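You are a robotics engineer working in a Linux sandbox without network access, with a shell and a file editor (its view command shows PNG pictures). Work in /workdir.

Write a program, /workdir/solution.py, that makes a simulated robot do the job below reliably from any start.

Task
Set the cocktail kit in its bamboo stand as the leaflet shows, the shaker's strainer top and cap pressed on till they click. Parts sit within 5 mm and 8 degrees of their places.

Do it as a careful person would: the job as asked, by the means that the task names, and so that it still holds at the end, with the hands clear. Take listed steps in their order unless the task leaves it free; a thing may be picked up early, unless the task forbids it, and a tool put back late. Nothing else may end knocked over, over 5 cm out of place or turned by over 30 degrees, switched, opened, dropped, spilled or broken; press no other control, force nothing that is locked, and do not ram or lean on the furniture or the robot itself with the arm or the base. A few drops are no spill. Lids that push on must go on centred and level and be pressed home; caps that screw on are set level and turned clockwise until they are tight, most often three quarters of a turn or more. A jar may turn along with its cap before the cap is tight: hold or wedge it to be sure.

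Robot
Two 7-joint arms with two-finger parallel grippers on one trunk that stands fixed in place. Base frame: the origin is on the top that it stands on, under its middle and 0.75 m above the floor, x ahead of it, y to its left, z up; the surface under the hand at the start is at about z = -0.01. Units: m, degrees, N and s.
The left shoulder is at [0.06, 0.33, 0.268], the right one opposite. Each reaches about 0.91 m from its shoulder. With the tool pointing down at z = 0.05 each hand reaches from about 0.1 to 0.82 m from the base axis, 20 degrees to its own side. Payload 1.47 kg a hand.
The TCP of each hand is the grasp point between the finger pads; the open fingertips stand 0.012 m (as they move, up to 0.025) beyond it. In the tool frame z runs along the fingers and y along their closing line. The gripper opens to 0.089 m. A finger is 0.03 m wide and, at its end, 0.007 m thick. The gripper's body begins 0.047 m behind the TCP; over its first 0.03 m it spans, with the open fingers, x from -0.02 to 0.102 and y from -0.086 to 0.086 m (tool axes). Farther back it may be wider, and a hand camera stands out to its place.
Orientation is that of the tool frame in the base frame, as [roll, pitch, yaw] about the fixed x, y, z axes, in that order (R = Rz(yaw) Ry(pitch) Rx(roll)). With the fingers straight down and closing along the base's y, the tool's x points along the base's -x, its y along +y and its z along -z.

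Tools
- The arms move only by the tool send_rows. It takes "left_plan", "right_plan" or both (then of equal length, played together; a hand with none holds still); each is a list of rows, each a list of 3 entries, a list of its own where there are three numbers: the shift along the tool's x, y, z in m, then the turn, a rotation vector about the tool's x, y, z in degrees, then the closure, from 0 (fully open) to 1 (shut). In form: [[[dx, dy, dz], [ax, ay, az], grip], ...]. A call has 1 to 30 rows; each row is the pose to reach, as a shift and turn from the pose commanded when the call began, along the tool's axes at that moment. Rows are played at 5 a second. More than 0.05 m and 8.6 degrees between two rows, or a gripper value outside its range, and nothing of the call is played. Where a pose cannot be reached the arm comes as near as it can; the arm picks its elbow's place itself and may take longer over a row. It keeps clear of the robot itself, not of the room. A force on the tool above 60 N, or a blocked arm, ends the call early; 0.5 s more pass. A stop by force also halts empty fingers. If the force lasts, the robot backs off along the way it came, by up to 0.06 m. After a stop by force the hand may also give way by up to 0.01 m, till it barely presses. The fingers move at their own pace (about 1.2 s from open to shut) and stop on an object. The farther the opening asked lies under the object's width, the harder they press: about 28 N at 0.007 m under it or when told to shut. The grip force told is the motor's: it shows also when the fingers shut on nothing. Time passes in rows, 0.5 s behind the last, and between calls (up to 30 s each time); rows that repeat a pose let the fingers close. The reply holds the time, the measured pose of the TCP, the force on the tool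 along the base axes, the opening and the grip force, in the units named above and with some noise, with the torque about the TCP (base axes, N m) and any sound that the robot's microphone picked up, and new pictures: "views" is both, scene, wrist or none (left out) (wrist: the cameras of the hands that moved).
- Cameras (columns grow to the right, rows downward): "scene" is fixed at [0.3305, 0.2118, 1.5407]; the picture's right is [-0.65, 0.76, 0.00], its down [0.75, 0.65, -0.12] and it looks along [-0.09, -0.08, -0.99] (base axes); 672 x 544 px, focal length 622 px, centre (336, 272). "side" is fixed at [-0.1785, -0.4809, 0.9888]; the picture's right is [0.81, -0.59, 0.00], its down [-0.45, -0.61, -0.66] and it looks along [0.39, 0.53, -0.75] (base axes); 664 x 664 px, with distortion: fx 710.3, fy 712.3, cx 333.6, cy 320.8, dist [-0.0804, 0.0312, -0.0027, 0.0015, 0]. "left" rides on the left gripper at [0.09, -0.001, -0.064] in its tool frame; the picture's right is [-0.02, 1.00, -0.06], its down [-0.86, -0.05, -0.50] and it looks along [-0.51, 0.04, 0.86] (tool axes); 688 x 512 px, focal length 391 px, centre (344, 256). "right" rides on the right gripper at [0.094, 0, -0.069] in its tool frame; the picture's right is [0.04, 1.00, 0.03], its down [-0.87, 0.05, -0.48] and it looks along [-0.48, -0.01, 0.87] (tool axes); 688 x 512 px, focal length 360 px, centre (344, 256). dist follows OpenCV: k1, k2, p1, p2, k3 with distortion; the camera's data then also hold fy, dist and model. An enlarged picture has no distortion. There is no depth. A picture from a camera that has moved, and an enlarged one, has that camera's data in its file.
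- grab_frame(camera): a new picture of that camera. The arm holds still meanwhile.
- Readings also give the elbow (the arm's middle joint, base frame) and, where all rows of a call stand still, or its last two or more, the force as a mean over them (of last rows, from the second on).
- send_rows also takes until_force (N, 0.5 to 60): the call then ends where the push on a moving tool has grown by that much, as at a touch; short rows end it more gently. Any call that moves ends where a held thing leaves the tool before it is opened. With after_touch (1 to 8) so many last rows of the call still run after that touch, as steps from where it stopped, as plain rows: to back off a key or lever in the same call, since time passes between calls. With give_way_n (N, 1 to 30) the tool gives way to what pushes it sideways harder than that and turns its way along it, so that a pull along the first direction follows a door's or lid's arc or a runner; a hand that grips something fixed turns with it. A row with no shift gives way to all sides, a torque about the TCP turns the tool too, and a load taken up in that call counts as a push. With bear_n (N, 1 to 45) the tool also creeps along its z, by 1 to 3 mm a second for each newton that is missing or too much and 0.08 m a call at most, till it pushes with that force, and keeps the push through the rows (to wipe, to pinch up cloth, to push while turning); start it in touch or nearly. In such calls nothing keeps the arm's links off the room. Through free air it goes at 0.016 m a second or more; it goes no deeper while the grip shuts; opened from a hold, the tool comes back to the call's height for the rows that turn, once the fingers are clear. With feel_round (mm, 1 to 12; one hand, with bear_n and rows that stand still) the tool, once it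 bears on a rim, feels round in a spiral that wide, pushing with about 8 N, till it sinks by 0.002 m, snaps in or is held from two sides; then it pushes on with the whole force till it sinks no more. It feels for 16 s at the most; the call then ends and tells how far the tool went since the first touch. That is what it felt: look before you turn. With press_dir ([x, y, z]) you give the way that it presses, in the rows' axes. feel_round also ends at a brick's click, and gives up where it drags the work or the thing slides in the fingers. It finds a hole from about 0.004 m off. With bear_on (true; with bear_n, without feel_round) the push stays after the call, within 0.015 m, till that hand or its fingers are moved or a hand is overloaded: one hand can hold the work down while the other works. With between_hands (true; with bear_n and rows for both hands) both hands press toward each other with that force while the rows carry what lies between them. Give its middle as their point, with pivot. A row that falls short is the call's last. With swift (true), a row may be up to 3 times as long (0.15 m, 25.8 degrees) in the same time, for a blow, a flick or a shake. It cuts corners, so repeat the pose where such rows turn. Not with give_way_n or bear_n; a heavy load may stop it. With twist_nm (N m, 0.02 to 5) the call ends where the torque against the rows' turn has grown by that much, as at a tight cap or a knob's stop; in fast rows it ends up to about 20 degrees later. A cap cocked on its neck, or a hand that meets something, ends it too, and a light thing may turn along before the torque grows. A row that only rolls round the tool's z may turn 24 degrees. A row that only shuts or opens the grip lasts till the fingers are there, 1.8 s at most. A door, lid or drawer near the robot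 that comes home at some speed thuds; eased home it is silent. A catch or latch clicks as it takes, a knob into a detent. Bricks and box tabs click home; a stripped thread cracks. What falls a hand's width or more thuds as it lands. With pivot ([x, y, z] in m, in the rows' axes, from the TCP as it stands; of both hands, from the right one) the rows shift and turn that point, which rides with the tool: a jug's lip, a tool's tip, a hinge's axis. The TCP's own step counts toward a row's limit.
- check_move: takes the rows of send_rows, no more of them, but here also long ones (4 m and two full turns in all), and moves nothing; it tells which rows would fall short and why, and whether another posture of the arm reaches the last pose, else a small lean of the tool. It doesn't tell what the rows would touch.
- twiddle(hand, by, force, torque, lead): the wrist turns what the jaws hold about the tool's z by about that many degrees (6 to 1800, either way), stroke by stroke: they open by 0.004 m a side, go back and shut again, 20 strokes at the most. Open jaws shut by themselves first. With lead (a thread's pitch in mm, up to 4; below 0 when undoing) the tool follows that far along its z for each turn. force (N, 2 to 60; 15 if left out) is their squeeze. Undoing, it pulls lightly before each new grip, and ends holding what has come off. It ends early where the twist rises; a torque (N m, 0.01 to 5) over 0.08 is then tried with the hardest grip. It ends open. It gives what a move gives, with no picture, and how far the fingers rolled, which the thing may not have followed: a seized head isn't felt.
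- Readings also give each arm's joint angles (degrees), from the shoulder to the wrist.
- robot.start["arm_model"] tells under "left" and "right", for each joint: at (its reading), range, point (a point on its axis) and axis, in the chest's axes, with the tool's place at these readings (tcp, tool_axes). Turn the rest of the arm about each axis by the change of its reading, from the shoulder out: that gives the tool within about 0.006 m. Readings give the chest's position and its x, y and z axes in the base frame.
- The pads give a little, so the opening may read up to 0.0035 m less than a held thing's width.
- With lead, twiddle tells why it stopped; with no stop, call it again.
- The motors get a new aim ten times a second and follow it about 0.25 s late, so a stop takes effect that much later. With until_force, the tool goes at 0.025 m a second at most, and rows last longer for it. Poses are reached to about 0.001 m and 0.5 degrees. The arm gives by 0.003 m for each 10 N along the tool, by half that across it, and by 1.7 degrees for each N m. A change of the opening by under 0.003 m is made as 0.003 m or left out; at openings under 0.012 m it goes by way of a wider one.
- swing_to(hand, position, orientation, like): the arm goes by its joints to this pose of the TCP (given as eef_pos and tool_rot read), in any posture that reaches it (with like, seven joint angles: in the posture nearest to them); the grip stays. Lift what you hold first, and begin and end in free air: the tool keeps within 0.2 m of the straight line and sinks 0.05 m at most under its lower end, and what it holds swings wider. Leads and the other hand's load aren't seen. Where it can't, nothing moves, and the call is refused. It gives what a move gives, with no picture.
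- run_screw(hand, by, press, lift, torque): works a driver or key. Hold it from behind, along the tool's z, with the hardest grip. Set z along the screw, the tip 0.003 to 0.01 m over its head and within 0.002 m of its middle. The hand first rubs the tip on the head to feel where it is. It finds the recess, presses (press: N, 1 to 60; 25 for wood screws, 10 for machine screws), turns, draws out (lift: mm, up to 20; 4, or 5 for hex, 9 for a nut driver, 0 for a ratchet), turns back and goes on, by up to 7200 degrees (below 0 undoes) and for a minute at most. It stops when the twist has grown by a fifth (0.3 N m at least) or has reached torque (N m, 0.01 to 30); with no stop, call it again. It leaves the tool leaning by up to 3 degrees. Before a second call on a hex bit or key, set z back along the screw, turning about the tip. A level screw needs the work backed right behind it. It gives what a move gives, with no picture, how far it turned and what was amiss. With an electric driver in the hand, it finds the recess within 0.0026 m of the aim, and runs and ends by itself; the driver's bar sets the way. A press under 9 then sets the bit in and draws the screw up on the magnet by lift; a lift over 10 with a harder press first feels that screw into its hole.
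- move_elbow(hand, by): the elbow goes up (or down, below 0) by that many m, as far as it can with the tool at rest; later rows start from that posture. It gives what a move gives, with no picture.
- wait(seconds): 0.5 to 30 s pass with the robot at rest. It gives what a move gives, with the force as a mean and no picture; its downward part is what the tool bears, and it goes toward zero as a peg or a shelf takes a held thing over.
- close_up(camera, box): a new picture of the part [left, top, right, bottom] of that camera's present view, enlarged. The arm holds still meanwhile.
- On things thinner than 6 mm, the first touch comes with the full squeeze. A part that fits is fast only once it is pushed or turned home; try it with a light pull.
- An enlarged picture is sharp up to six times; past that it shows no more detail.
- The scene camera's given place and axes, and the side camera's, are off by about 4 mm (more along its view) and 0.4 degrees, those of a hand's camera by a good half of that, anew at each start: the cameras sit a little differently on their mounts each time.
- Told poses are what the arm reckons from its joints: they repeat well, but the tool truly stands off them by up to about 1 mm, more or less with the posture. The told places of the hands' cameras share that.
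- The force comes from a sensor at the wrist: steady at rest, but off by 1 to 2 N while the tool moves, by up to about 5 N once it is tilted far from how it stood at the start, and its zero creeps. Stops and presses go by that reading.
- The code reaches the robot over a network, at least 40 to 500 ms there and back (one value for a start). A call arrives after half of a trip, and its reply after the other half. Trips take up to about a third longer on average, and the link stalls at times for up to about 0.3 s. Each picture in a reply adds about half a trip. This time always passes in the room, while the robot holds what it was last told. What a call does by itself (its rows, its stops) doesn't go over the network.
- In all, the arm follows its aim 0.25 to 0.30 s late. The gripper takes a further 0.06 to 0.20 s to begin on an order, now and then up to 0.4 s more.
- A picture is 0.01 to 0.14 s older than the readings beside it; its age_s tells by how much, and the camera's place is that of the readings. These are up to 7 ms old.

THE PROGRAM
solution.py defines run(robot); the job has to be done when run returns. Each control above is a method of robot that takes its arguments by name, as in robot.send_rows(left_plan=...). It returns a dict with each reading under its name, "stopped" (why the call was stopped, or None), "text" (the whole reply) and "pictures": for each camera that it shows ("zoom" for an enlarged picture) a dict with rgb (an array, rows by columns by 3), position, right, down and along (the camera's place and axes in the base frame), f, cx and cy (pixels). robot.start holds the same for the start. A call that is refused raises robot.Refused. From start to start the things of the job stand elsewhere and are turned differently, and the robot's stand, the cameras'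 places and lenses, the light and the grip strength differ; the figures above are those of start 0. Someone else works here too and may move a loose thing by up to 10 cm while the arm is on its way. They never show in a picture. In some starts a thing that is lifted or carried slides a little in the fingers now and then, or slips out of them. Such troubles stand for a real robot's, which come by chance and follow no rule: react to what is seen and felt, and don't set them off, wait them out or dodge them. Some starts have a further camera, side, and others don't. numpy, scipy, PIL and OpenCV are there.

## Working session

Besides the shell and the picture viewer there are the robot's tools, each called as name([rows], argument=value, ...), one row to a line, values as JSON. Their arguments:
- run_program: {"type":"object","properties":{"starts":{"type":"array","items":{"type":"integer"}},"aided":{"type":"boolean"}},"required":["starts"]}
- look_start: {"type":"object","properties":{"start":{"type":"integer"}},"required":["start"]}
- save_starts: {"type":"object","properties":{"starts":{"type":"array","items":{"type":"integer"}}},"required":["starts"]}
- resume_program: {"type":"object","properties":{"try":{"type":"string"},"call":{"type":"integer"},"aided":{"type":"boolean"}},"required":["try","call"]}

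Start 0 reads:
clock: 0.0
left_eef_pos: [0.3692, 0.1298, 0.3157]
left_tool_rot: [-180.0, 0.0, -180.0]
left_ft_force: [0.0, 0.0, 0.0]
left_torque: [0.0, 0.0, 0.0]
left_width: 0.0888
left_gripper_force: 0.0
left_joint angles: [43.6, -21.8, -8.9, 123.8, -3.4, 77.8, -143.9]
left_elbow: [0.0219, 0.3782, 0.5589]
right_eef_pos: [0.404, -0.2254, 0.3075]
right_tool_rot: [-180.0, 0.0, -180.0]
right_ft_force: [0.0, 0.0, 0.0]
right_torque: [0.0, 0.0, 0.0]
right_width: 0.0888
right_gripper_force: 0.1
right_joint angles: [64.5, -30.9, -37.3, 125.8, -18.4, 80.1, -145.4]
right_elbow: [0.0391, -0.4471, 0.5408]
chest position: [-0.0001, -0.0001, 0.2679]
chest axes: [[1.0, -0.0001, 0.0], [0.0001, 1.0, 0.0], [0.0, 0.0, 1.0]]
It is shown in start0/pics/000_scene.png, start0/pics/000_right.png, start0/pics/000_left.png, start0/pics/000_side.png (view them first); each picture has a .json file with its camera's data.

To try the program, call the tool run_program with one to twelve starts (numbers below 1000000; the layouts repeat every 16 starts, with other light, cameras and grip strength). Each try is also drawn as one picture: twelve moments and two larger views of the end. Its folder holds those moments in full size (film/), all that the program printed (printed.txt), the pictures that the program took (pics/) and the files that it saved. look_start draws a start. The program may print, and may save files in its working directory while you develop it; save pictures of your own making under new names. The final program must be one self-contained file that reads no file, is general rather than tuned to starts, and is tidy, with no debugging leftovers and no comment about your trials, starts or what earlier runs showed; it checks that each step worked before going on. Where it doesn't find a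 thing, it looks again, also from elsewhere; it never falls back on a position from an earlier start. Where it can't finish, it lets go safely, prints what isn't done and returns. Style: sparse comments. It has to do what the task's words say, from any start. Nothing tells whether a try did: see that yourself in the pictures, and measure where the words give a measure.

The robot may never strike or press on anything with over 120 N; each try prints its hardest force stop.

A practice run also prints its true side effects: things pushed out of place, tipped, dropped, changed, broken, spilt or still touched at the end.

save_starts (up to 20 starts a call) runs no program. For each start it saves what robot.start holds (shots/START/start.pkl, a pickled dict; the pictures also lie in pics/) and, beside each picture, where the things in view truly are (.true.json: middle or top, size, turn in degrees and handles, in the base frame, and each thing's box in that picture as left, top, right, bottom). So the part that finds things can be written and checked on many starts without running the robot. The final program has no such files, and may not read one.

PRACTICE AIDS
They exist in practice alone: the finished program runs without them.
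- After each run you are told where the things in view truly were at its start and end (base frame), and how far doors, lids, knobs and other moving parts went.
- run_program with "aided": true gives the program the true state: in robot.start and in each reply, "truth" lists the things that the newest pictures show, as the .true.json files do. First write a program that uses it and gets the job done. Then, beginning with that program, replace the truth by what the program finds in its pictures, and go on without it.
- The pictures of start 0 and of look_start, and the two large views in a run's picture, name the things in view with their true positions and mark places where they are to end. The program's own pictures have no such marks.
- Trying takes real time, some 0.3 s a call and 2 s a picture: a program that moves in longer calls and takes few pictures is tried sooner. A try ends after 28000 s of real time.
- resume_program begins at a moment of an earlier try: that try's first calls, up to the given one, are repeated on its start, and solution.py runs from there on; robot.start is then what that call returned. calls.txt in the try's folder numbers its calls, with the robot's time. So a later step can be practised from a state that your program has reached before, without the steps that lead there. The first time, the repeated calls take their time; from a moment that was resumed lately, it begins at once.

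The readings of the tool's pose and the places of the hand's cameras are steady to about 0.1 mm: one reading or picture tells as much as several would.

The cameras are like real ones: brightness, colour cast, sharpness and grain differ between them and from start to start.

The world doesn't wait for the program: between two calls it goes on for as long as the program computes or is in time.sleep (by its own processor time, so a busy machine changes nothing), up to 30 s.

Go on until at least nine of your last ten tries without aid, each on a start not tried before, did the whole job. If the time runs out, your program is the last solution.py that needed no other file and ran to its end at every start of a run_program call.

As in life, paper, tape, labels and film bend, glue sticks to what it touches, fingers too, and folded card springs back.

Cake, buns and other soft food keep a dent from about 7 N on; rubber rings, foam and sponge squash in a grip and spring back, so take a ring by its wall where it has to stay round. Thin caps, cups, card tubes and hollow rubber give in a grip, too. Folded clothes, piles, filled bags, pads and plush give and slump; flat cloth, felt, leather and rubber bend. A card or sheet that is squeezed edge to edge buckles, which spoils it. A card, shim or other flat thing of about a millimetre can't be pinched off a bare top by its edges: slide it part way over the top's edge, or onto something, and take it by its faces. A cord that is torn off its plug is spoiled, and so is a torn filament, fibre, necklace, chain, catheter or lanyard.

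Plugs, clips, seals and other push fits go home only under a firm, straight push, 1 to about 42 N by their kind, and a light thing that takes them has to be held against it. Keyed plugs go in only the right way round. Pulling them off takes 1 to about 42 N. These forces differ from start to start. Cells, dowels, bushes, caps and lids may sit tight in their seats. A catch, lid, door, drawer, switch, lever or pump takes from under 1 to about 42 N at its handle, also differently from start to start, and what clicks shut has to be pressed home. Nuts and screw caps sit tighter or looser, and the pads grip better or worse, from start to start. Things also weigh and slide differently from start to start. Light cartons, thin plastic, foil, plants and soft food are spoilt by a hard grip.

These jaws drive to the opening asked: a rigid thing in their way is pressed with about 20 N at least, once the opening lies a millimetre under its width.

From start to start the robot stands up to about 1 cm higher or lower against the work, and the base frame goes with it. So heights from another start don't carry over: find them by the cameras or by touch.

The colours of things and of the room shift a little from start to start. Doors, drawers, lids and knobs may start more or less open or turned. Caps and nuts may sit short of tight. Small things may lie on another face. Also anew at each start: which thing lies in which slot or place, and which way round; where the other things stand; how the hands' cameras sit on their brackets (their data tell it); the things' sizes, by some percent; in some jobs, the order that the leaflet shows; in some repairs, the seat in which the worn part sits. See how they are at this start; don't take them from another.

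```bash
cd /workdir; ls -laR . | head -50; nproc; free -g; python3 -c "import cv2, scipy, numpy; print(cv2.__version__, scipy.__version__, numpy.__version__)"; cat start0/pics/*.json
```

```text
.:
total 16
drwxr-xr-x  4 agent agent 4096 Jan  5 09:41 .
drwxr-xr-x 22 root  root  4096 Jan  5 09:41 ..
drwxr-xr-x  2 agent agent 4096 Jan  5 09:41 pics
drwxr-xr-x  3 agent agent 4096 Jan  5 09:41 start0

./pics:
total 8
drwxr-xr-x 2 agent agent 4096 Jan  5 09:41 .
drwxr-xr-x 4 agent agent 4096 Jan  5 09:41 ..

./start0:
total 12
drwxr-xr-x 3 agent agent 4096 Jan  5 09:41 .
drwxr-xr-x 4 agent agent 4096 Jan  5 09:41 ..
drwxr-xr-x 2 agent agent 4096 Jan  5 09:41 pics

./start0/pics:
total 2040
drwxr-xr-x 2 agent agent   4096 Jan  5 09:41 .
drwxr-xr-x 3 agent agent   4096 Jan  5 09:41 ..
-rw-r--r-- 1 agent agent    198 Jan  1  1970 000_left.json
-rw-r--r-- 1 agent agent 492932 Jan  1  1970 000_left.png
-rw-r--r-- 1 agent agent    201 Jan  1  1970 000_right.json
-rw-r--r-- 1 agent agent 412713 Jan  1  1970 000_right.png
-rw-r--r-- 1 agent agent    197 Jan  1  1970 000_scene.json
-rw-r--r-- 1 agent agent 564406 Jan  1  1970 000_scene.png
-rw-r--r-- 1 agent agent    277 Jan  1  1970 000_side.json
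-rw-r--r-- 1 agent agent 588185 Jan  1  1970 000_side.png
2
               total        used        free      shared  buff/cache   available
Mem:               3           0           3           0           0           3
Swap:              0           0           0
4.12.0 1.16.1 2.3.5
{"position": [0.2808, 0.1287, 0.3802], "right": [0.0244, 0.9978, 0.0611], "down": [0.8625, -0.0519, 0.5033], "along": [0.5054, 0.0404, -0.8619], "f": 390.8, "cx": 344.0, "cy": 256.0, "age_s": 0.117}{"position": [0.3091, -0.2262, 0.3769], "right": [-0.0418, 0.9986, -0.0327], "down": [0.8743, 0.0524, 0.4824], "along": [0.4835, -0.0084, -0.8753], "f": 360.5, "cx": 344.0, "cy": 256.0, "age_s": 0.096}{"position": [0.3305, 0.2118, 1.5407], "right": [-0.6527, 0.7576, 0.0], "down": [0.752, 0.6479, -0.1213], "along": [-0.0919, -0.0792, -0.9926], "f": 622.2, "cx": 336.0, "cy": 272.0, "age_s": 0.117}{"position": [-0.1785, -0.4809, 0.9888], "right": [0.805, -0.5933, 0.0], "down": [-0.4472, -0.6067, -0.6572], "along": [0.3899, 0.529, -0.7537], "f": 710.3, "cx": 333.6, "cy": 320.8, "fy": 712.3, "dist": [-0.0804, 0.0312, -0.0027, 0.0015, 0], "model": "radial", "age_s": 0.098}
```

View /workdir/start0/pics/000_scene.png

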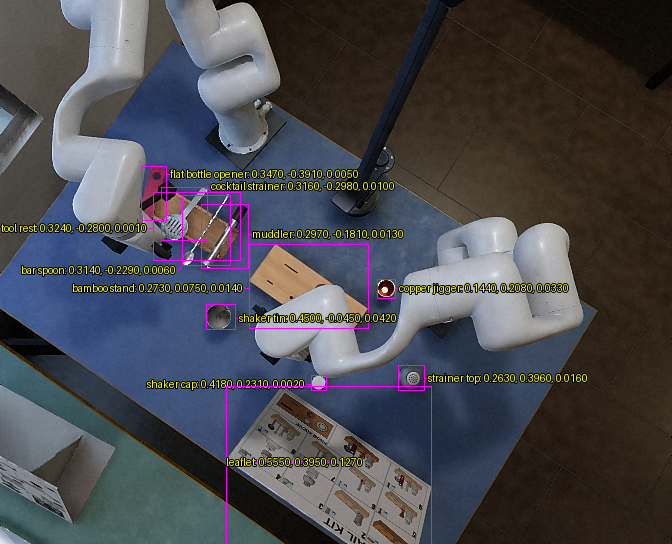

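View /workdir/start0/pics/000_right.png

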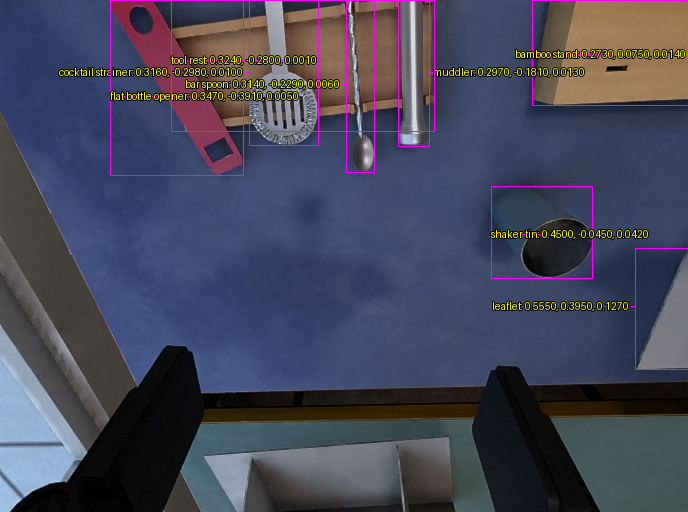

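View /workdir/start0/pics/000_left.png

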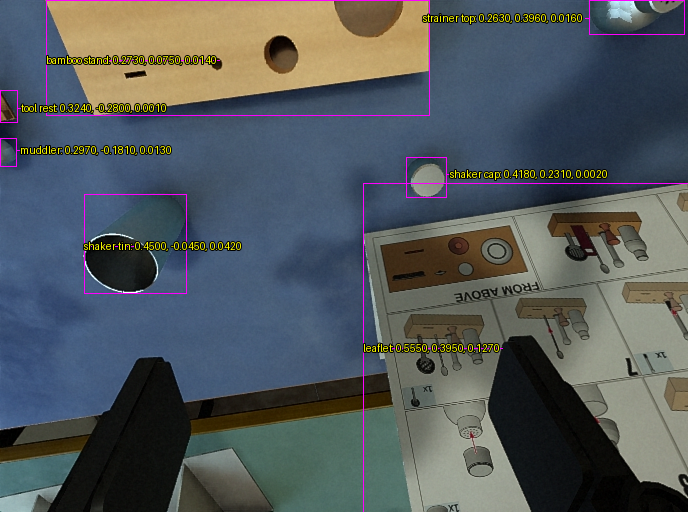

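View /workdir/start0/pics/000_side.png

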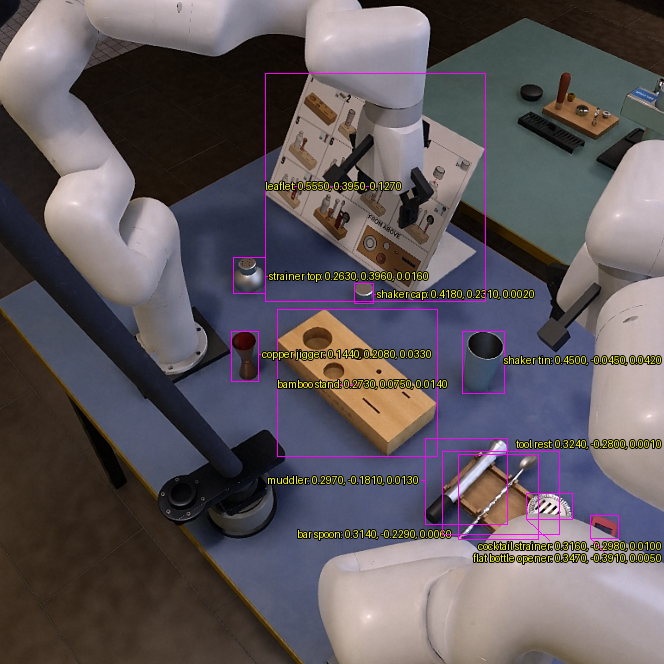

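save_starts(starts=[0,1,2,3,4,5,6,7,8,9,10,11,12,13,14,15])

```text
shots/0: start.pkl, pics/000_scene.true.json, pics/000_right.true.json, pics/000_left.true.json, pics/000_side.true.json
shots/1: start.pkl, pics/000_scene.true.json, pics/000_right.true.json, pics/000_left.true.json, pics/000_side.true.json
shots/2: start.pkl, pics/000_scene.true.json, pics/000_right.true.json, pics/000_left.true.json, pics/000_side.true.json
shots/3: start.pkl, pics/000_scene.true.json, pics/000_right.true.json, pics/000_left.true.json, pics/000_side.true.json
shots/4: start.pkl, pics/000_scene.true.json, pics/000_right.true.json, pics/000_left.true.json, pics/000_side.true.json
shots/5: start.pkl, pics/000_scene.true.json, pics/000_right.true.json, pics/000_left.true.json, pics/000_side.true.json
shots/6: start.pkl, pics/000_scene.true.json, pics/000_right.true.json, pics/000_left.true.json, pics/000_side.true.json
shots/7: start.pkl, pics/000_scene.true.json, pics/000_right.true.json, pics/000_left.true.json, pics/000_side.true.json
shots/8: start.pkl, pics/000_scene.true.json, pics/000_right.true.json, pics/000_left.true.json, pics/000_side.true.json
shots/9: start.pkl, pics/000_scene.true.json, pics/000_right.true.json, pics/000_left.true.json, pics/000_side.true.json
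shots/10: start.pkl, pics/000_scene.true.json, pics/000_right.true.json, pics/000_left.true.json, pics/000_side.true.json
shots/11: start.pkl, pics/000_scene.true.json, pics/000_right.true.json, pics/000_left.true.json, pics/000_side.true.json
shots/12: start.pkl, pics/000_scene.true.json, pics/000_right.true.json, pics/000_left.true.json, pics/000_side.true.json
shots/13: start.pkl, pics/000_scene.true.json, pics/000_right.true.json, pics/000_left.true.json, pics/000_side.true.json
shots/14: start.pkl, pics/000_scene.true.json, pics/000_right.true.json, pics/000_left.true.json, pics/000_side.true.json
shots/15: start.pkl, pics/000_scene.true.json, pics/000_right.true.json, pics/000_left.true.json, pics/000_side.true.json
```

```bash
cd /workdir; ls -R shots/0 shots/1; cat shots/0/pics/000_scene.true.json; python3 -c "
import pickle, numpy as np
s=pickle.load(open('shots/0/start.pkl','rb'))
for k,v in s.items():
    if k=='pictures':
        for c,p in v.items(): print(c,{a:(b if a!='rgb' else b.shape) for a,b in p.items()})
    else: print(k,':',v)
"
```

```text
shots/0:
pics
start.pkl

shots/0/pics:
000_left.json
000_left.png
000_left.true.json
000_right.json
000_right.png
000_right.true.json
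000_scene.json
000_scene.png
000_scene.true.json
000_side.json
000_side.png
000_side.true.json

shots/1:
pics
start.pkl

shots/1/pics:
000_left.json
000_left.png
000_left.true.json
000_right.json
000_right.png
000_right.true.json
000_scene.json
000_scene.png
000_scene.true.json
000_side.json
000_side.png
000_side.true.json
{"time_s": 0.0, "things": [{"name": "bamboo stand", "centre": [0.273, 0.075, 0.014], "size": [0.275, 0.11, 0.047], "yaw": -85.0, "tilt": 0, "foot_top_z": [-0.01, 0.037], "box": [249, 244, 368, 328]}, {"name": "shaker tin", "centre": [0.45, -0.045, 0.042], "size": [0.058, 0.058, 0.103], "yaw": 96.0, "tilt": 0, "foot_top_z": [-0.01, 0.093], "box": [206, 304, 235, 329]}, {"name": "copper jigger", "centre": [0.144, 0.208, 0.033], "size": [0.041, 0.041, 0.087], "yaw": 58.0, "tilt": 0, "foot_top_z": [-0.01, 0.077], "box": [377, 279, 395, 298]}, {"name": "muddler", "centre": [0.297, -0.181, 0.013], "size": [0.029, 0.029, 0.177], "yaw": -81.0, "tilt": 90, "foot_top_z": [-0.003, 0.029], "box": [201, 204, 248, 268]}, {"name": "bar spoon", "centre": [0.314, -0.229, 0.006], "size": [0.022, 0.007, 0.208], "yaw": -81.0, "tilt": 90, "foot_top_z": [-0.001, 0.014], "box": [182, 195, 230, 265]}, {"name": "cocktail strainer", "centre": [0.316, -0.298, 0.01], "size": [0.068, 0.013, 0.156], "yaw": -86.0, "tilt": 90, "foot_top_z": [0.004, 0.016], "box": [161, 187, 207, 240]}, {"name": "flat bottle opener", "centre": [0.347, -0.391, 0.005], "size": [0.037, 0.003, 0.167], "yaw": -63.0, "tilt": 90, "foot_top_z": [0.004, 0.006], "box": [141, 166, 166, 220]}, {"name": "strainer top", "centre": [0.263, 0.396, 0.016], "size": [0.065, 0.065, 0.051], "yaw": 72.0, "tilt": 0, "foot_top_z": [-0.01, 0.041], "box": [398, 365, 424, 390]}, {"name": "shaker cap", "centre": [0.418, 0.231, 0.002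], "size": [0.039, 0.039, 0.024], "yaw": 168.0, "tilt": 0, "foot_top_z": [-0.01, 0.014], "box": [311, 375, 326, 390]}, {"name": "tool rest", "centre": [0.324, -0.28, 0.001], "size": [0.246, 0.089, 0.023], "yaw": -81.0, "tilt": 0, "foot_top_z": [-0.01, 0.013], "box": [153, 192, 240, 260]}, {"name": "leaflet", "centre": [0.555, 0.395, 0.127], "size": [0.433, 0.199, 0.274], "yaw": -83.0, "tilt": 0, "foot_top_z": [-0.01, 0.264], "box": [226, 386, 431, 544]}]}stopped : None
text : clock: 0.0
left_eef_pos: [0.3692, 0.1298, 0.3157]
left_tool_rot: [-180.0, 0.0, -180.0]
left_ft_force: [0.0, 0.0, 0.0]
left_torque: [0.0, 0.0, 0.0]
left_width: 0.0888
left_gripper_force: 0.0
left_joint angles: [43.6, -21.8, -8.9, 123.8, -3.4, 77.8, -143.9]
left_elbow: [0.0219, 0.3782, 0.5589]
right_eef_pos: [0.404, -0.2254, 0.3075]
right_tool_rot: [-180.0, 0.0, -180.0]
right_ft_force: [0.0, 0.0, 0.0]
right_torque: [0.0, 0.0, 0.0]
right_width: 0.0888
right_gripper_force: 0.1
right_joint angles: [64.5, -30.9, -37.3, 125.8, -18.4, 80.1, -145.4]
right_elbow: [0.0391, -0.4471, 0.5408]
chest position: [-0.0001, -0.0001, 0.2679]
chest axes: [[1.0, -0.0001, 0.0], [0.0001, 1.0, 0.0], [0.0, 0.0, 1.0]]
clock : 0.0
left_eef_pos : [0.3692, 0.1298, 0.3157]
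left_tool_rot : [-180.0, 0.0, -180.0]
left_ft_force : [0.0, 0.0, 0.0]
left_torque : [0.0, 0.0, 0.0]
left_width : 0.0888
left_gripper_force : 0.0
left_joint angles : [43.6, -21.8, -8.9, 123.8, -3.4, 77.8, -143.9]
left_elbow : [0.0219, 0.3782, 0.5589]
right_eef_pos : [0.404, -0.2254, 0.3075]
right_tool_rot : [-180.0, 0.0, -180.0]
right_ft_force : [0.0, 0.0, 0.0]
right_torque : [0.0, 0.0, 0.0]
right_width : 0.0888
right_gripper_force : 0.1
right_joint angles : [64.5, -30.9, -37.3, 125.8, -18.4, 80.1, -145.4]
right_elbow : [0.0391, -0.4471, 0.5408]
chest position : [-0.0001, -0.0001, 0.2679]
chest axes : [[1.0, -0.0001, 0.0], [0.0001, 1.0, 0.0], [0.0, 0.0, 1.0]]
scene {'position': array([0.3305, 0.2118, 1.5407]), 'right': array([-0.6527,  0.7576,  0.    ]), 'down': array([ 0.752 ,  0.6479, -0.1213]), 'along': array([-0.0919, -0.0792, -0.9926]), 'f': 622.2, 'cx': 336.0, 'cy': 272.0, 'age_s': 0.117, 'rgb': (544, 672, 3)}
right {'position': array([ 0.3091, -0.2262,  0.3769]), 'right': array([-0.0418,  0.9986, -0.0327]), 'down': array([0.8743, 0.0524, 0.4824]), 'along': array([ 0.4835, -0.0084, -0.8753]), 'f': 360.5, 'cx': 344.0, 'cy': 256.0, 'age_s': 0.096, 'rgb': (512, 688, 3)}
left {'position': array([0.2808, 0.1287, 0.3802]), 'right': array([0.0244, 0.9978, 0.0611]), 'down': array([ 0.8625, -0.0519,  0.5033]), 'along': array([ 0.5054,  0.0404, -0.8619]), 'f': 390.8, 'cx': 344.0, 'cy': 256.0, 'age_s': 0.117, 'rgb': (512, 688, 3)}
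side {'position': array([-0.1785, -0.4809,  0.9888]), 'right': array([ 0.805 , -0.5933,  0.    ]), 'down': array([-0.4472, -0.6067, -0.6572]), 'along': array([ 0.3899,  0.529 , -0.7537]), 'f': 710.3, 'cx': 333.6, 'cy': 320.8, 'fy': 712.3, 'dist': array([-0.0804,  0.0312, -0.0027,  0.0015,  0.    ]), 'model': 'radial', 'age_s': 0.098, 'rgb': (664, 664, 3)}
arm_model : {'left': {'at': [43.63, -21.81, -8.87, 123.79, -3.35, 77.81, -143.9], 'range': [[-175.0, 175.0], [-116.0, 118.0], [-175.0, 175.0], [-3.0, 181.0], [-175.0, 175.0], [-95.0, 178.0], [-175.0, 175.0]], 'point': [[0.06, 0.33, 0.0], [0.06, 0.33, 0.0], [-0.0188, 0.4051, 0.2721], [0.0216, 0.3777, 0.2913], [0.308, 0.1745, 0.2946], [0.308, 0.1745, 0.2946], [0.3694, 0.1298, 0.1976]], 'axis': [[0.0, 0.0, -1.0], [0.69, 0.7238, 0.0], [0.2689, -0.2564, -0.9284], [0.5782, 0.8139, -0.0573], [-0.7898, 0.5759, 0.2112], [0.5892, 0.808, -0.0001], [0.0001, 0.0, 1.0]], 'slides': [False, False, False, False, False, False, False], 'tcp': [0.3694, 0.1298, 0.0478], 'tool_axes': [[-1.0, 0.0, 0.0001], [0.0, 1.0, 0.0], [-0.0001, 0.0, -1.0]]}, 'right': {'at': [64.5, -30.87, -37.32, 125.83, -18.38, 80.14, -145.42], 'range': [[-175.0, 175.0], [-116.0, 118.0], [-175.0, 175.0], [-3.0, 181.0], [-175.0, 175.0], [-95.0, 178.0], [-175.0, 175.0]], 'point': [[0.06, -0.33, 0.0], [0.06, -0.33, 0.0], [-0.0047, -0.4657, 0.2515], [0.0394, -0.447, 0.273], [0.3416, -0.2686, 0.2866], [0.3416, -0.2686, 0.2866], [0.4041, -0.2254, 0.1896]], 'axis': [[0.0, 0.0, 1.0], [-0.9026, 0.4305, 0.0], [-0.2209, -0.463, 0.8584], [-0.4937, 0.8121, 0.311], [0.8112, 0.559, -0.1717], [-0.5673, 0.8235, 0.0004], [-0.0006, 0.0001, -1.0]], 'slides': [False, False, False, False, False, False, False], 'tcp': [0.404, -0.2254, 0.0398], 'tool_axes': [[-1.0, 0.0002, 0.0006], [0.0002, 1.0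, 0.0001], [-0.0006, 0.0001, -1.0]]}}
```

```bash
cd /workdir; mkdir -p v; cat > mont.py <<'E'
import cv2, numpy as np, sys
def mont(ims, cols, out, scale=1.0):
    ims=[cv2.imread(i) if isinstance(i,str) else i for i in ims]
    h=max(i.shape[0] for i in ims); w=max(i.shape[1] for i in ims)
    rows=(len(ims)+cols-1)//cols
    M=np.zeros((rows*h,cols*w,3),np.uint8)
    for k,i in enumerate(ims):
        if i.ndim==2: i=cv2.cvtColor(i,cv2.COLOR_GRAY2BGR)
        M[(k//cols)*h:(k//cols)*h+i.shape[0],(k%cols)*w:(k%cols)*w+i.shape[1]]=i
    if scale!=1: M=cv2.resize(M,None,fx=scale,fy=scale,interpolation=cv2.INTER_AREA if scale<1 else cv2.INTER_CUBIC)
    cv2.imwrite(out,M)
if __name__=='__main__':
    mont(sys.argv[4:],int(sys.argv[2]),sys.argv[1],float(sys.argv[3]))
E
python3 mont.py v/sc1.png 3 1 shots/{1,2,3,4,5,6}/pics/000_scene.png
python3 mont.py v/sc2.png 3 1 shots/{7,8,9,10,11,12,13,14,15}/pics/000_scene.png
python3 mont.py v/sd1.png 3 1 shots/{1,2,3,4,5,6}/pics/000_side.png
python3 - <<'E'
import json,glob,pickle
T={}
for s in range(16):
    for f in glob.glob(f'shots/{s}/pics/*.true.json'):
        for t in json.load(open(f))['things']:
            T.setdefault(t['name'],{})[s]=t
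for n,d in T.items():
    print(n)
    for s,t in d.items(): print('  ',s,t.get('centre'),t['size'],t['yaw'],t['tilt'],t['foot_top_z'], {k:v for k,v in t.items() if k not in ('name','centre','size','yaw','tilt','foot_top_z','box')})
for s in range(16):
    st=pickle.load(open(f'shots/{s}/start.pkl','rb'))
    print(s,st['left_eef_pos'],st['right_eef_pos'],[(c,p['position'].tolist(),p['f'],p['rgb'].shape[:2],'dist' in p) for c,p in st['pictures'].items()])
E
```

```text
bamboo stand
   0 [0.273, 0.075, 0.014] [0.275, 0.11, 0.047] -85.0 0 [-0.01, 0.037] {}
   1 [0.453, 0.006, 0.017] [0.284, 0.114, 0.049] 160.0 0 [-0.007, 0.042] {}
   2 [0.243, 0.102, 0.02] [0.261, 0.105, 0.045] -4.0 0 [-0.003, 0.042] {}
   3 [0.416, -0.028, 0.023] [0.272, 0.109, 0.047] -153.0 0 [0.0, 0.046] {}
   4 [0.252, 0.083, 0.023] [0.275, 0.11, 0.047] -9.0 0 [-0.001, 0.046] {}
   5 [0.23, 0.118, 0.018] [0.291, 0.117, 0.05] 178.0 0 [-0.007, 0.043] {}
   6 [0.227, -0.027, 0.014] [0.269, 0.107, 0.046] 60.0 0 [-0.009, 0.037] {}
   7 [0.301, -0.007, 0.017] [0.263, 0.105, 0.045] -45.0 0 [-0.006, 0.039] {}
   8 [0.139, -0.142, 0.015] [0.264, 0.106, 0.045] -175.0 0 [-0.008, 0.037] {}
   9 [0.255, -0.062, 0.02] [0.273, 0.109, 0.047] 23.0 0 [-0.004, 0.043] {}
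   10 [0.332, 0.056, 0.015] [0.279, 0.112, 0.048] 13.0 0 [-0.009, 0.039] {}
   11 [0.336, 0.034, 0.02] [0.291, 0.116, 0.05] 96.0 0 [-0.005, 0.045] {}
   12 [0.336, 0.29, 0.015] [0.268, 0.107, 0.046] 99.0 0 [-0.008, 0.038] {}
   13 [0.245, -0.075, 0.02] [0.283, 0.113, 0.048] -40.0 0 [-0.004, 0.044] {}
   14 [0.501, -0.043, 0.019] [0.302, 0.121, 0.052] 30.0 0 [-0.007, 0.045] {}
   15 [0.233, 0.161, 0.015] [0.294, 0.118, 0.05] 3.0 0 [-0.01, 0.041] {}
shaker tin
   0 [0.45, -0.045, 0.042] [0.058, 0.058, 0.103] 96.0 0 [-0.01, 0.093] {}
   1 [0.29, 0.135, 0.046] [0.06, 0.06, 0.107] 104.0 0 [-0.007, 0.1] {}
   2 [0.262, -0.084, 0.046] [0.055, 0.055, 0.098] -52.0 0 [-0.003, 0.095] {}
   3 [0.463, -0.229, 0.051] [0.058, 0.058, 0.102] 92.0 0 [0.0, 0.101] {}
   4 [0.436, 0.3, 0.051] [0.058, 0.058, 0.103] -96.0 0 [-0.001, 0.102] {}
   5 [0.469, 0.121, 0.047] [0.062, 0.062, 0.109] 119.0 0 [-0.007, 0.102] {}
   6 [0.404, 0.106, 0.042] [0.057, 0.057, 0.101] 42.0 0 [-0.009, 0.092] {}
   7 [0.22, 0.42, 0.044] [0.056, 0.056, 0.099] -33.0 0 [-0.006, 0.093] {}
   8 [0.395, -0.211, 0.042] [0.056, 0.056, 0.099] -178.0 0 [-0.008, 0.091] {}
   9 [0.305, 0.364, 0.047] [0.058, 0.058, 0.102] -83.0 0 [-0.004, 0.099] {}
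   10 [0.274, 0.397, 0.043] [0.059, 0.059, 0.105] -85.0 0 [-0.009, 0.096] {}
   11 [0.289, 0.289, 0.049] [0.062, 0.062, 0.109] 99.0 0 [-0.005, 0.104] {}
   12 [0.3, 0.522, 0.043] [0.057, 0.057, 0.1] -94.0 0 [-0.008, 0.093] {}
   13 [0.252, 0.289, 0.049] [0.06, 0.06, 0.106] 69.0 0 [-0.004, 0.102] {}
   14 [0.819, -0.293, 0.05] [0.064, 0.064, 0.113] 25.0 0 [-0.007, 0.106] {}
   15 [0.274, -0.141, 0.045] [0.062, 0.062, 0.11] 32.0 0 [-0.01, 0.1] {}
copper jigger
   0 [0.144, 0.208, 0.033] [0.041, 0.041, 0.087] 58.0 0 [-0.01, 0.077] {}
   1 [0.29, 0.41, 0.038] [0.043, 0.043, 0.089] 129.0 0 [-0.007, 0.082] {}
   2 [0.222, 0.399, 0.038] [0.039, 0.039, 0.082] -90.0 0 [-0.003, 0.079] {}
   3 [0.554, -0.142, 0.042] [0.041, 0.041, 0.085] 40.0 0 [0.0, 0.085] {}
   4 [0.344, 0.296, 0.042] [0.041, 0.041, 0.086] -43.0 0 [-0.001, 0.086] {}
   5 [0.574, 0.193, 0.039] [0.044, 0.044, 0.092] -85.0 0 [-0.007, 0.084] {}
   6 [0.298, 0.222, 0.034] [0.04, 0.04, 0.084] 172.0 0 [-0.009, 0.076] {}
   7 [0.194, 0.278, 0.036] [0.039, 0.039, 0.083] 5.0 0 [-0.006, 0.077] {}
   8 [0.255, 0.047, 0.034] [0.04, 0.04, 0.083] 173.0 0 [-0.008, 0.075] {}
   9 [0.507, 0.268, 0.039] [0.041, 0.041, 0.086] -133.0 0 [-0.004, 0.082] {}
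   10 [0.389, 0.354, 0.035] [0.042, 0.042, 0.088] 102.0 0 [-0.009, 0.079] {}
   11 [0.094, 0.182, 0.041] [0.044, 0.044, 0.091] -65.0 0 [-0.005, 0.086] {}
   12 [0.214, 0.233, 0.035] [0.04, 0.04, 0.084] -67.0 0 [-0.008, 0.077] {}
   13 [0.375, 0.121, 0.04] [0.042, 0.042, 0.089] 12.0 0 [-0.004, 0.085] {}
   14 [0.432, -0.313, 0.04] [0.045, 0.045, 0.095] -56.0 0 [-0.007, 0.088] {}
   15 [0.437, 0.082, 0.036] [0.044, 0.044, 0.092] -163.0 0 [-0.01, 0.083] {}
muddler
   0 [0.297, -0.181, 0.013] [0.029, 0.029, 0.177] -81.0 90 [-0.003, 0.029] {}
   1 [0.307, -0.161, 0.017] [0.03, 0.03, 0.183] -96.0 90 [0.0, 0.034] {}
   2 [0.433, -0.184, 0.019] [0.028, 0.028, 0.168] -84.0 90 [0.004, 0.035] {}
   3 [0.258, 0.034, 0.022] [0.029, 0.029, 0.175] 98.0 90 [0.006, 0.038] {}
   4 [0.326, -0.159, 0.022] [0.029, 0.029, 0.177] -128.0 90 [0.006, 0.038] {}
   5 [0.282, -0.088, 0.017] [0.031, 0.031, 0.187] -102.0 90 [0.0, 0.034] {}
   6 [0.252, -0.256, 0.014] [0.029, 0.029, 0.173] -68.0 90 [-0.002, 0.03] {}
   7 [0.229, -0.189, 0.016] [0.028, 0.028, 0.169] -69.0 90 [0.001, 0.032] {}
   8 [0.366, -0.345, 0.014] [0.028, 0.028, 0.17] -73.0 90 [-0.001, 0.03] {}
   9 [0.354, -0.218, 0.019] [0.029, 0.029, 0.175] -84.0 90 [0.003, 0.035] {}
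   10 [0.262, -0.084, 0.014] [0.03, 0.03, 0.179] -109.0 90 [-0.002, 0.031] {}
   11 [0.22, -0.193, 0.019] [0.031, 0.031, 0.187] -86.0 90 [0.002, 0.036] {}
   12 [0.267, -0.023, 0.015] [0.029, 0.029, 0.172] -100.0 90 [-0.001, 0.031] {}
   13 [0.343, -0.284, 0.019] [0.03, 0.03, 0.182] -90.0 90 [0.003, 0.036] {}
   14 [0.38, 0.084, 0.018] [0.032, 0.032, 0.194] 167.0 90 [0.0, 0.036] {}
   15 [0.472, -0.075, 0.015] [0.031, 0.031, 0.189] -111.0 90 [-0.003, 0.032] {}
bar spoon
   0 [0.314, -0.229, 0.006] [0.022, 0.007, 0.208] -81.0 90 [-0.001, 0.014] {}
   1 [0.314, -0.217, 0.01] [0.023, 0.008, 0.214] -96.0 90 [0.002, 0.018] {}
   2 [0.449, -0.231, 0.013] [0.021, 0.007, 0.197] -84.0 90 [0.005, 0.02] {}
   3 [0.238, 0.082, 0.016] [0.022, 0.007, 0.205] 98.0 90 [0.008, 0.023] {}
   4 [0.304, -0.206, 0.015] [0.022, 0.007, 0.207] -128.0 90 [0.008, 0.023] {}
   5 [0.283, -0.143, 0.01] [0.024, 0.008, 0.22] -102.0 90 [0.002, 0.018] {}
   6 [0.282, -0.298, 0.007] [0.022, 0.007, 0.203] -68.0 90 [0.0, 0.015] {}
   7 [0.257, -0.23, 0.01] [0.021, 0.007, 0.198] -69.0 90 [0.002, 0.017] {}
   8 [0.392, -0.388, 0.008] [0.022, 0.007, 0.199] -73.0 90 [0.0, 0.015] {}
   9 [0.369, -0.273, 0.012] [0.022, 0.007, 0.206] -75.0 90 [0.005, 0.02] {}
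   10 [0.258, -0.138, 0.007] [0.023, 0.008, 0.211] -109.0 90 [0.0, 0.015] {}
   11 [0.237, -0.246, 0.012] [0.024, 0.008, 0.219] -86.0 90 [0.004, 0.02] {}
   12 [0.27, -0.074, 0.008] [0.022, 0.007, 0.202] -100.0 90 [0.001, 0.016] {}
   13 [0.359, -0.343, 0.012] [0.023, 0.008, 0.213] -79.0 90 [0.005, 0.02] {}
   14 [0.322, 0.084, 0.011] [0.025, 0.008, 0.228] 167.0 90 [0.002, 0.019] {}
   15 [0.465, -0.131, 0.008] [0.024, 0.008, 0.222] -111.0 90 [-0.001, 0.016] {}
cocktail strainer
   0 [0.316, -0.298, 0.01] [0.068, 0.013, 0.156] -86.0 90 [0.004, 0.016] {}
   1 [0.304, -0.289, 0.014] [0.07, 0.013, 0.161] -96.0 90 [0.007, 0.02] {}
   2 [0.458, -0.289, 0.016] [0.065, 0.012, 0.148] -87.0 90 [0.01, 0.022] {}
   3 [0.221, 0.158, 0.019] [0.067, 0.012, 0.154] 97.0 90 [0.013, 0.026] {}
   4 [0.26, -0.261, 0.019] [0.068, 0.013, 0.156] -128.0 90 [0.013, 0.025] {}
   5 [0.257, -0.218, 0.014] [0.072, 0.013, 0.165] -87.0 90 [0.007, 0.021] {}
   6 [0.306, -0.356, 0.011] [0.066, 0.012, 0.152] -73.0 90 [0.005, 0.017] {}
   7 [0.282, -0.297, 0.014] [0.065, 0.012, 0.149] -84.0 90 [0.007, 0.02] {}
   8 [0.397, -0.454, 0.011] [0.065, 0.012, 0.15] -82.0 90 [0.005, 0.018] {}
   9 [0.378, -0.325, 0.016] [0.067, 0.012, 0.154] -84.0 90 [0.01, 0.022] {}
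   10 [0.235, -0.194, 0.011] [0.069, 0.013, 0.158] -111.0 90 [0.005, 0.018] {}
   11 [0.239, -0.328, 0.016] [0.072, 0.013, 0.165] -96.0 90 [0.009, 0.023] {}
   12 [0.261, -0.145, 0.012] [0.066, 0.012, 0.152] -108.0 90 [0.006, 0.018] {}
   13 [0.345, -0.418, 0.016] [0.07, 0.013, 0.16] -74.0 90 [0.01, 0.023] {}
   14 [0.244, 0.11, 0.015] [0.075, 0.014, 0.171] 175.0 90 [0.008, 0.022] {}
   15 [0.437, -0.201, 0.012] [0.073, 0.013, 0.167] -111.0 90 [0.005, 0.018] {}
flat bottle opener
   0 [0.347, -0.391, 0.005] [0.037, 0.003, 0.167] -63.0 90 [0.004, 0.006] {}
   1 [0.293, -0.376, 0.009] [0.039, 0.003, 0.173] -87.0 90 [0.007, 0.01] {}
   2 [0.473, -0.381, 0.012] [0.035, 0.002, 0.159] -91.0 90 [0.01, 0.013] {}
   3 [0.215, 0.236, 0.014] [0.037, 0.003, 0.165] 103.0 90 [0.013, 0.016] {}
   4 [0.208, -0.318, 0.014] [0.037, 0.003, 0.167] -142.0 90 [0.013, 0.015] {}
   5 [0.246, -0.307, 0.009] [0.04, 0.003, 0.177] -119.0 90 [0.007, 0.01] {}
   6 [0.35, -0.434, 0.006] [0.036, 0.002, 0.163] -73.0 90 [0.005, 0.007] {}
   7 [0.299, -0.367, 0.009] [0.036, 0.002, 0.16] -83.0 90 [0.007, 0.01] {}
   8 [0.443, -0.536, 0.007] [0.036, 0.002, 0.16] -87.0 90 [0.005, 0.008] {}
   9 [0.38, -0.417, 0.011] [0.037, 0.003, 0.166] -79.0 90 [0.01, 0.012] {}
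   10 [0.216, -0.285, 0.006] [0.038, 0.003, 0.17] -120.0 90 [0.005, 0.007] {}
   11 [0.254, -0.409, 0.011] [0.039, 0.003, 0.177] -72.0 90 [0.009, 0.012] {}
   12 [0.233, -0.214, 0.007] [0.036, 0.002, 0.163] -93.0 90 [0.006, 0.008] {}
   13 [0.348, -0.488, 0.011] [0.038, 0.003, 0.172] -79.0 90 [0.01, 0.012] {}
   14 [0.152, 0.121, 0.009] [0.041, 0.003, 0.184] 175.0 90 [0.008, 0.011] {}
   15 [0.415, -0.285, 0.006] [0.04, 0.003, 0.179] -103.0 90 [0.005, 0.008] {}
strainer top
   0 [0.263, 0.396, 0.016] [0.065, 0.065, 0.051] 72.0 0 [-0.01, 0.041] {}
   1 [0.136, 0.062, 0.02] [0.067, 0.067, 0.053] 36.0 0 [-0.007, 0.046] {}
   2 [0.206, 0.283, 0.021] [0.062, 0.062, 0.049] 108.0 0 [-0.003, 0.046] {}
   3 [0.205, -0.146, 0.025] [0.064, 0.064, 0.05] -142.0 0 [0.0, 0.05] {}
   4 [0.287, 0.431, 0.025] [0.065, 0.065, 0.051] -69.0 0 [-0.001, 0.05] {}
   5 [0.221, 0.324, 0.02] [0.069, 0.069, 0.054] -126.0 0 [-0.007, 0.047] {}
   6 [0.112, 0.204, 0.016] [0.064, 0.064, 0.05] 75.0 0 [-0.009, 0.041] {}
   7 [0.356, 0.334, 0.019] [0.062, 0.062, 0.049] -17.0 0 [-0.006, 0.043] {}
   8 [0.107, 0.088, 0.017] [0.063, 0.063, 0.049] 159.0 0 [-0.008, 0.041] {}
   9 [0.267, 0.081, 0.022] [0.065, 0.065, 0.051] -104.0 0 [-0.004, 0.047] {}
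   10 [0.207, 0.249, 0.017] [0.066, 0.066, 0.052] 165.0 0 [-0.009, 0.043] {}
   11 [0.12, 0.018, 0.022] [0.069, 0.069, 0.054] -101.0 0 [-0.005, 0.049] {}
   12 [0.093, 0.155, 0.017] [0.064, 0.064, 0.05] -8.0 0 [-0.008, 0.042] {}
   13 [0.4, 0.201, 0.022] [0.067, 0.067, 0.053] 57.0 0 [-0.004, 0.048] {}
   14 [0.596, -0.237, 0.021] [0.072, 0.072, 0.056] -140.0 0 [-0.007, 0.049] {}
   15 [0.441, 0.389, 0.017] [0.07, 0.07, 0.055] 46.0 0 [-0.01, 0.045] {}
shaker cap
   0 [0.418, 0.231, 0.002] [0.039, 0.039, 0.024] 168.0 0 [-0.01, 0.014] {}
   1 [0.298, 0.231, 0.005] [0.04, 0.04, 0.024] 42.0 0 [-0.007, 0.017] {}
   2 [0.287, 0.292, 0.008] [0.037, 0.037, 0.022] -2.0 0 [-0.003, 0.02] {}
   3 [0.346, -0.321, 0.011] [0.038, 0.038, 0.023] -109.0 0 [0.0, 0.023] {}
   4 [0.23, 0.227, 0.011] [0.039, 0.039, 0.024] -51.0 0 [-0.001, 0.023] {}
   5 [0.317, 0.285, 0.005] [0.041, 0.041, 0.025] -27.0 0 [-0.007, 0.018] {}
   6 [0.367, 0.325, 0.003] [0.038, 0.038, 0.023] -95.0 0 [-0.009, 0.014] {}
   7 [0.243, 0.188, 0.006] [0.037, 0.037, 0.023] 179.0 0 [-0.006, 0.017] {}
   8 [0.25, 0.264, 0.004] [0.037, 0.037, 0.023] -47.0 0 [-0.008, 0.015] {}
   9 [0.09, 0.229, 0.008] [0.038, 0.038, 0.023] -134.0 0 [-0.004, 0.02] {}
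   10 [0.163, 0.143, 0.003] [0.039, 0.039, 0.024] 115.0 0 [-0.009, 0.015] {}
   11 [0.28, 0.367, 0.007] [0.041, 0.041, 0.025] -123.0 0 [-0.005, 0.02] {}
   12 [0.147, 0.24, 0.004] [0.038, 0.038, 0.023] 19.0 0 [-0.008, 0.015] {}
   13 [0.125, 0.21, 0.008] [0.04, 0.04, 0.024] -12.0 0 [-0.004, 0.02] {}
   14 [0.535, -0.397, 0.006] [0.043, 0.043, 0.026] 8.0 0 [-0.007, 0.019] {}
   15 [0.285, 0.322, 0.003] [0.041, 0.041, 0.025] -138.0 0 [-0.01, 0.015] {}
tool rest
   0 [0.324, -0.28, 0.001] [0.246, 0.089, 0.023] -81.0 0 [-0.01, 0.013] {}
   1 [0.307, -0.269, 0.005] [0.254, 0.091, 0.023] -96.0 0 [-0.007, 0.016] {}
   2 [0.453, -0.279, 0.008] [0.233, 0.084, 0.021] -84.0 0 [-0.003, 0.019] {}
   3 [0.232, 0.132, 0.011] [0.242, 0.087, 0.022] 98.0 0 [0.0, 0.022] {}
   4 [0.272, -0.246, 0.01] [0.245, 0.088, 0.023] -128.0 0 [-0.001, 0.022] {}
   5 [0.271, -0.196, 0.005] [0.26, 0.094, 0.024] -102.0 0 [-0.007, 0.017] {}
   6 [0.3, -0.344, 0.002] [0.24, 0.086, 0.022] -68.0 0 [-0.009, 0.013] {}
   7 [0.273, -0.276, 0.005] [0.235, 0.085, 0.022] -69.0 0 [-0.006, 0.016] {}
   8 [0.405, -0.436, 0.003] [0.236, 0.085, 0.022] -73.0 0 [-0.008, 0.014] {}
   9 [0.377, -0.317, 0.007] [0.244, 0.088, 0.022] -84.0 0 [-0.004, 0.019] {}
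   10 [0.24, -0.186, 0.002] [0.249, 0.09, 0.023] -109.0 0 [-0.009, 0.014] {}
   11 [0.241, -0.3, 0.007] [0.26, 0.093, 0.024] -86.0 0 [-0.005, 0.019] {}
   12 [0.262, -0.122, 0.003] [0.239, 0.086, 0.022] -100.0 0 [-0.008, 0.014] {}
   13 [0.355, -0.389, 0.007] [0.253, 0.091, 0.023] -90.0 0 [-0.004, 0.019] {}
   14 [0.268, 0.097, 0.005] [0.27, 0.097, 0.025] 167.0 0 [-0.007, 0.018] {}
   15 [0.445, -0.182, 0.002] [0.263, 0.095, 0.024] -111.0 0 [-0.01, 0.014] {}
leaflet
   0 [0.555, 0.395, 0.127] [0.433, 0.199, 0.274] -83.0 0 [-0.01, 0.264] {}
   1 [0.568, 0.448, 0.127] [0.422, 0.194, 0.267] -96.0 0 [-0.007, 0.26] {}
   2 [0.58, 0.261, 0.132] [0.425, 0.195, 0.269] -84.0 0 [-0.003, 0.266] {}
   3 [0.324, -0.575, 0.142] [0.45, 0.207, 0.284] 134.0 0 [0.0, 0.284] {}
   4 [0.628, 0.29, 0.14] [0.445, 0.204, 0.281] -96.0 0 [-0.001, 0.28] {}
   6 [0.596, 0.251, 0.131] [0.442, 0.202, 0.279] -94.0 0 [-0.009, 0.27] {}
   7 [0.624, 0.232, 0.131] [0.432, 0.198, 0.273] -91.0 0 [-0.006, 0.267] {}
   8 [0.51, 0.12, 0.135] [0.453, 0.208, 0.286] -85.0 0 [-0.008, 0.278] {}
   9 [0.634, 0.233, 0.124] [0.406, 0.186, 0.256] -93.0 0 [-0.004, 0.253] {}
   10 [0.531, 0.441, 0.128] [0.435, 0.2, 0.275] -79.0 0 [-0.009, 0.266] {}
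   11 [0.582, 0.274, 0.132] [0.434, 0.199, 0.274] -87.0 0 [-0.005, 0.269] {}
   12 [0.574, 0.487, 0.123] [0.412, 0.189, 0.26] -89.0 0 [-0.008, 0.253] {}
   13 [0.621, 0.112, 0.121] [0.395, 0.181, 0.25] -88.0 0 [-0.004, 0.245] {}
   14 [0.426, -0.556, 0.116] [0.391, 0.179, 0.247] 142.0 0 [-0.007, 0.24] {}
   15 [0.626, 0.281, 0.117] [0.402, 0.184, 0.254] -96.0 0 [-0.01, 0.244] {}
0 [0.3692, 0.1298, 0.3157] [0.404, -0.2254, 0.3075] [('scene', [0.3305, 0.2118, 1.5407], 622.2, (544, 672), False), ('right', [0.3091, -0.2262, 0.3769], 360.5, (512, 688), False), ('left', [0.2808, 0.1287, 0.3802], 390.8, (512, 688), False), ('side', [-0.1785, -0.4809, 0.9888], 710.3, (664, 664), True)]
1 [0.3652, 0.1403, 0.33] [0.4357, -0.1547, 0.2689] [('scene', [0.0126, -0.0143, 1.1516], 654.0, (544, 672), False), ('right', [0.3506, -0.1607, 0.3338], 366.7, (512, 688), False), ('left', [0.28, 0.1456, 0.3981], 405.1, (512, 688), False), ('side', [0.0605, 1.0046, 0.5628], 640.1, (664, 664), True)]
2 [0.3936, 0.2442, 0.3132] [0.4527, -0.0965, 0.2688] [('scene', [-0.0889, 0.1411, 1.0871], 613.1, (544, 672), False), ('right', [0.3692, -0.0989, 0.3336], 340.6, (512, 688), False), ('left', [0.3098, 0.2435, 0.3789], 368.4, (512, 688), False), ('side', [0.043, 0.926, 0.4087], 655.2, (664, 664), True)]
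3 [0.3625, 0.147, 0.3489] [0.4472, -0.2919, 0.2571] [('scene', [0.7019, 0.206, 1.1078], 613.5, (544, 672), False), ('right', [0.3632, -0.2908, 0.3218], 415.4, (512, 688), False), ('left', [0.2717, 0.1529, 0.417], 364.1, (512, 688), False), ('side', [1.2588, -0.6287, 0.3738], 548.1, (664, 664), True)]
4 [0.4173, 0.1994, 0.3247] [0.3788, -0.0993, 0.3261] [('scene', [-0.2471, 0.0615, 1.4199], 747.3, (544, 672), False), ('right', [0.2911, -0.1, 0.3909], 378.3, (512, 688), False), ('left', [0.3241, 0.2041, 0.3931], 365.6, (512, 688), False), ('side', [0.213, 0.9894, 0.4339], 741.9, (664, 664), True)]
5 [0.3291, 0.2116, 0.359] [0.3843, -0.0747, 0.3144] [('scene', [0.1758, 0.1138, 1.1955], 511.8, (544, 672), False), ('right', [0.2993, -0.0785, 0.3804], 415.4, (512, 688), False), ('left', [0.2392, 0.2141, 0.4231], 372.6, (512, 688), False), ('side', [0.2003, 1.0471, 0.5871], 689.2, (664, 664), True)]
6 [0.3798, 0.0958, 0.2886] [0.4183, -0.198, 0.2942] [('scene', [-0.1616, -0.1098, 1.0846], 698.9, (544, 672), False), ('right', [0.3325, -0.2009, 0.3631], 354.6, (512, 688), False), ('left', [0.2929, 0.0985, 0.3563], 375.9, (512, 688), False), ('side', [0.1206, 0.88, 0.566], 855.7, (664, 664), True)]
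7 [0.3764, 0.1063, 0.2952] [0.3853, -0.2565, 0.2998] [('scene', [0.0489, 0.0387, 1.0952], 621.4, (544, 672), False), ('right', [0.2982, -0.2566, 0.3685], 350.1, (512, 688), False), ('left', [0.2871, 0.1052, 0.3634], 408.1, (512, 688), False), ('side', [-0.0202, 0.8637, 0.5253], 575.6, (664, 664), True)]
8 [0.4549, -0.0854, 0.2793] [0.3268, -0.507, 0.257] [('scene', [-0.0751, -0.1094, 1.1523], 675.0, (544, 672), False), ('right', [0.2367, -0.5089, 0.3211], 385.9, (512, 688), False), ('left', [0.3658, -0.0804, 0.3435], 397.2, (512, 688), False), ('side', [0.8471, -0.8876, 0.338], 656.4, (664, 664), True)]
9 [0.3746, 0.1147, 0.3207] [0.3746, -0.2712, 0.3209] [('scene', [0.1249, 0.2787, 1.4587], 747.3, (544, 672), False), ('right', [0.2862, -0.2661, 0.386], 338.2, (512, 688), False), ('left', [0.2812, 0.1145, 0.3904], 371.6, (512, 688), False), ('side', [0.207, 0.8652, 0.5527], 627.5, (664, 664), True)]
10 [0.4061, 0.2229, 0.3037] [0.3813, -0.0893, 0.355] [('scene', [0.0287, -0.1999, 1.1091], 548.4, (544, 672), False), ('right', [0.292, -0.0944, 0.4195], 407.9, (512, 688), False), ('left', [0.3212, 0.2202, 0.3687], 336.8, (512, 688), False), ('side', [0.2896, 1.0623, 0.3668], 797.3, (664, 664), True)]
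11 [0.3711, 0.1256, 0.2991] [0.4343, -0.1603, 0.2534] [('scene', [-0.1627, -0.092, 1.125], 676.6, (544, 672), False), ('right', [0.3489, -0.1567, 0.3203], 352.7, (512, 688), False), ('left', [0.285, 0.1233, 0.3686], 402.9, (512, 688), False), ('side', [1.2521, -0.7345, 0.6405], 683.8, (664, 664), True)]
12 [0.3694, 0.5226, 0.3492] [0.4621, 0.0298, 0.3095] [('scene', [-0.005, -0.0637, 1.103], 555.1, (544, 672), False), ('right', [0.3744, 0.0287, 0.3745], 411.8, (512, 688), False), ('left', [0.2871, 0.5234, 0.4157], 355.7, (512, 688), False), ('side', [0.905, 1.2276, 0.6538], 858.2, (664, 664), True)]
13 [0.4625, -0.0189, 0.2795] [0.4873, -0.4423, 0.3285] [('scene', [-0.072, -0.4632, 1.397], 747.3, (544, 672), False), ('right', [0.4016, -0.4382, 0.3948], 419.2, (512, 688), False), ('left', [0.371, -0.0127, 0.3454], 343.6, (512, 688), False), ('side', [0.915, -0.6892, 0.5559], 531.4, (664, 664), True)]
14 [0.4499, 0.1091, 0.2789] [0.393, -0.2445, 0.3176] [('scene', [0.7822, -0.1587, 1.1053], 532.6, (544, 672), False), ('right', [0.3052, -0.2448, 0.3856], 386.7, (512, 688), False), ('left', [0.3569, 0.1113, 0.347], 406.8, (512, 688), False), ('side', [1.3516, -0.436, 0.3982], 530.8, (664, 664), True)]
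15 [0.3787, 0.2662, 0.3237] [0.3804, -0.0918, 0.3487] [('scene', [0.0796, -0.0875, 1.0843], 698.9, (544, 672), False), ('right', [0.2883, -0.0922, 0.419], 386.9, (512, 688), False), ('left', [0.2881, 0.2687, 0.3908], 390.8, (512, 688), False), ('side', [0.2469, 0.9355, 0.5541], 849.7, (664, 664), True)]
```

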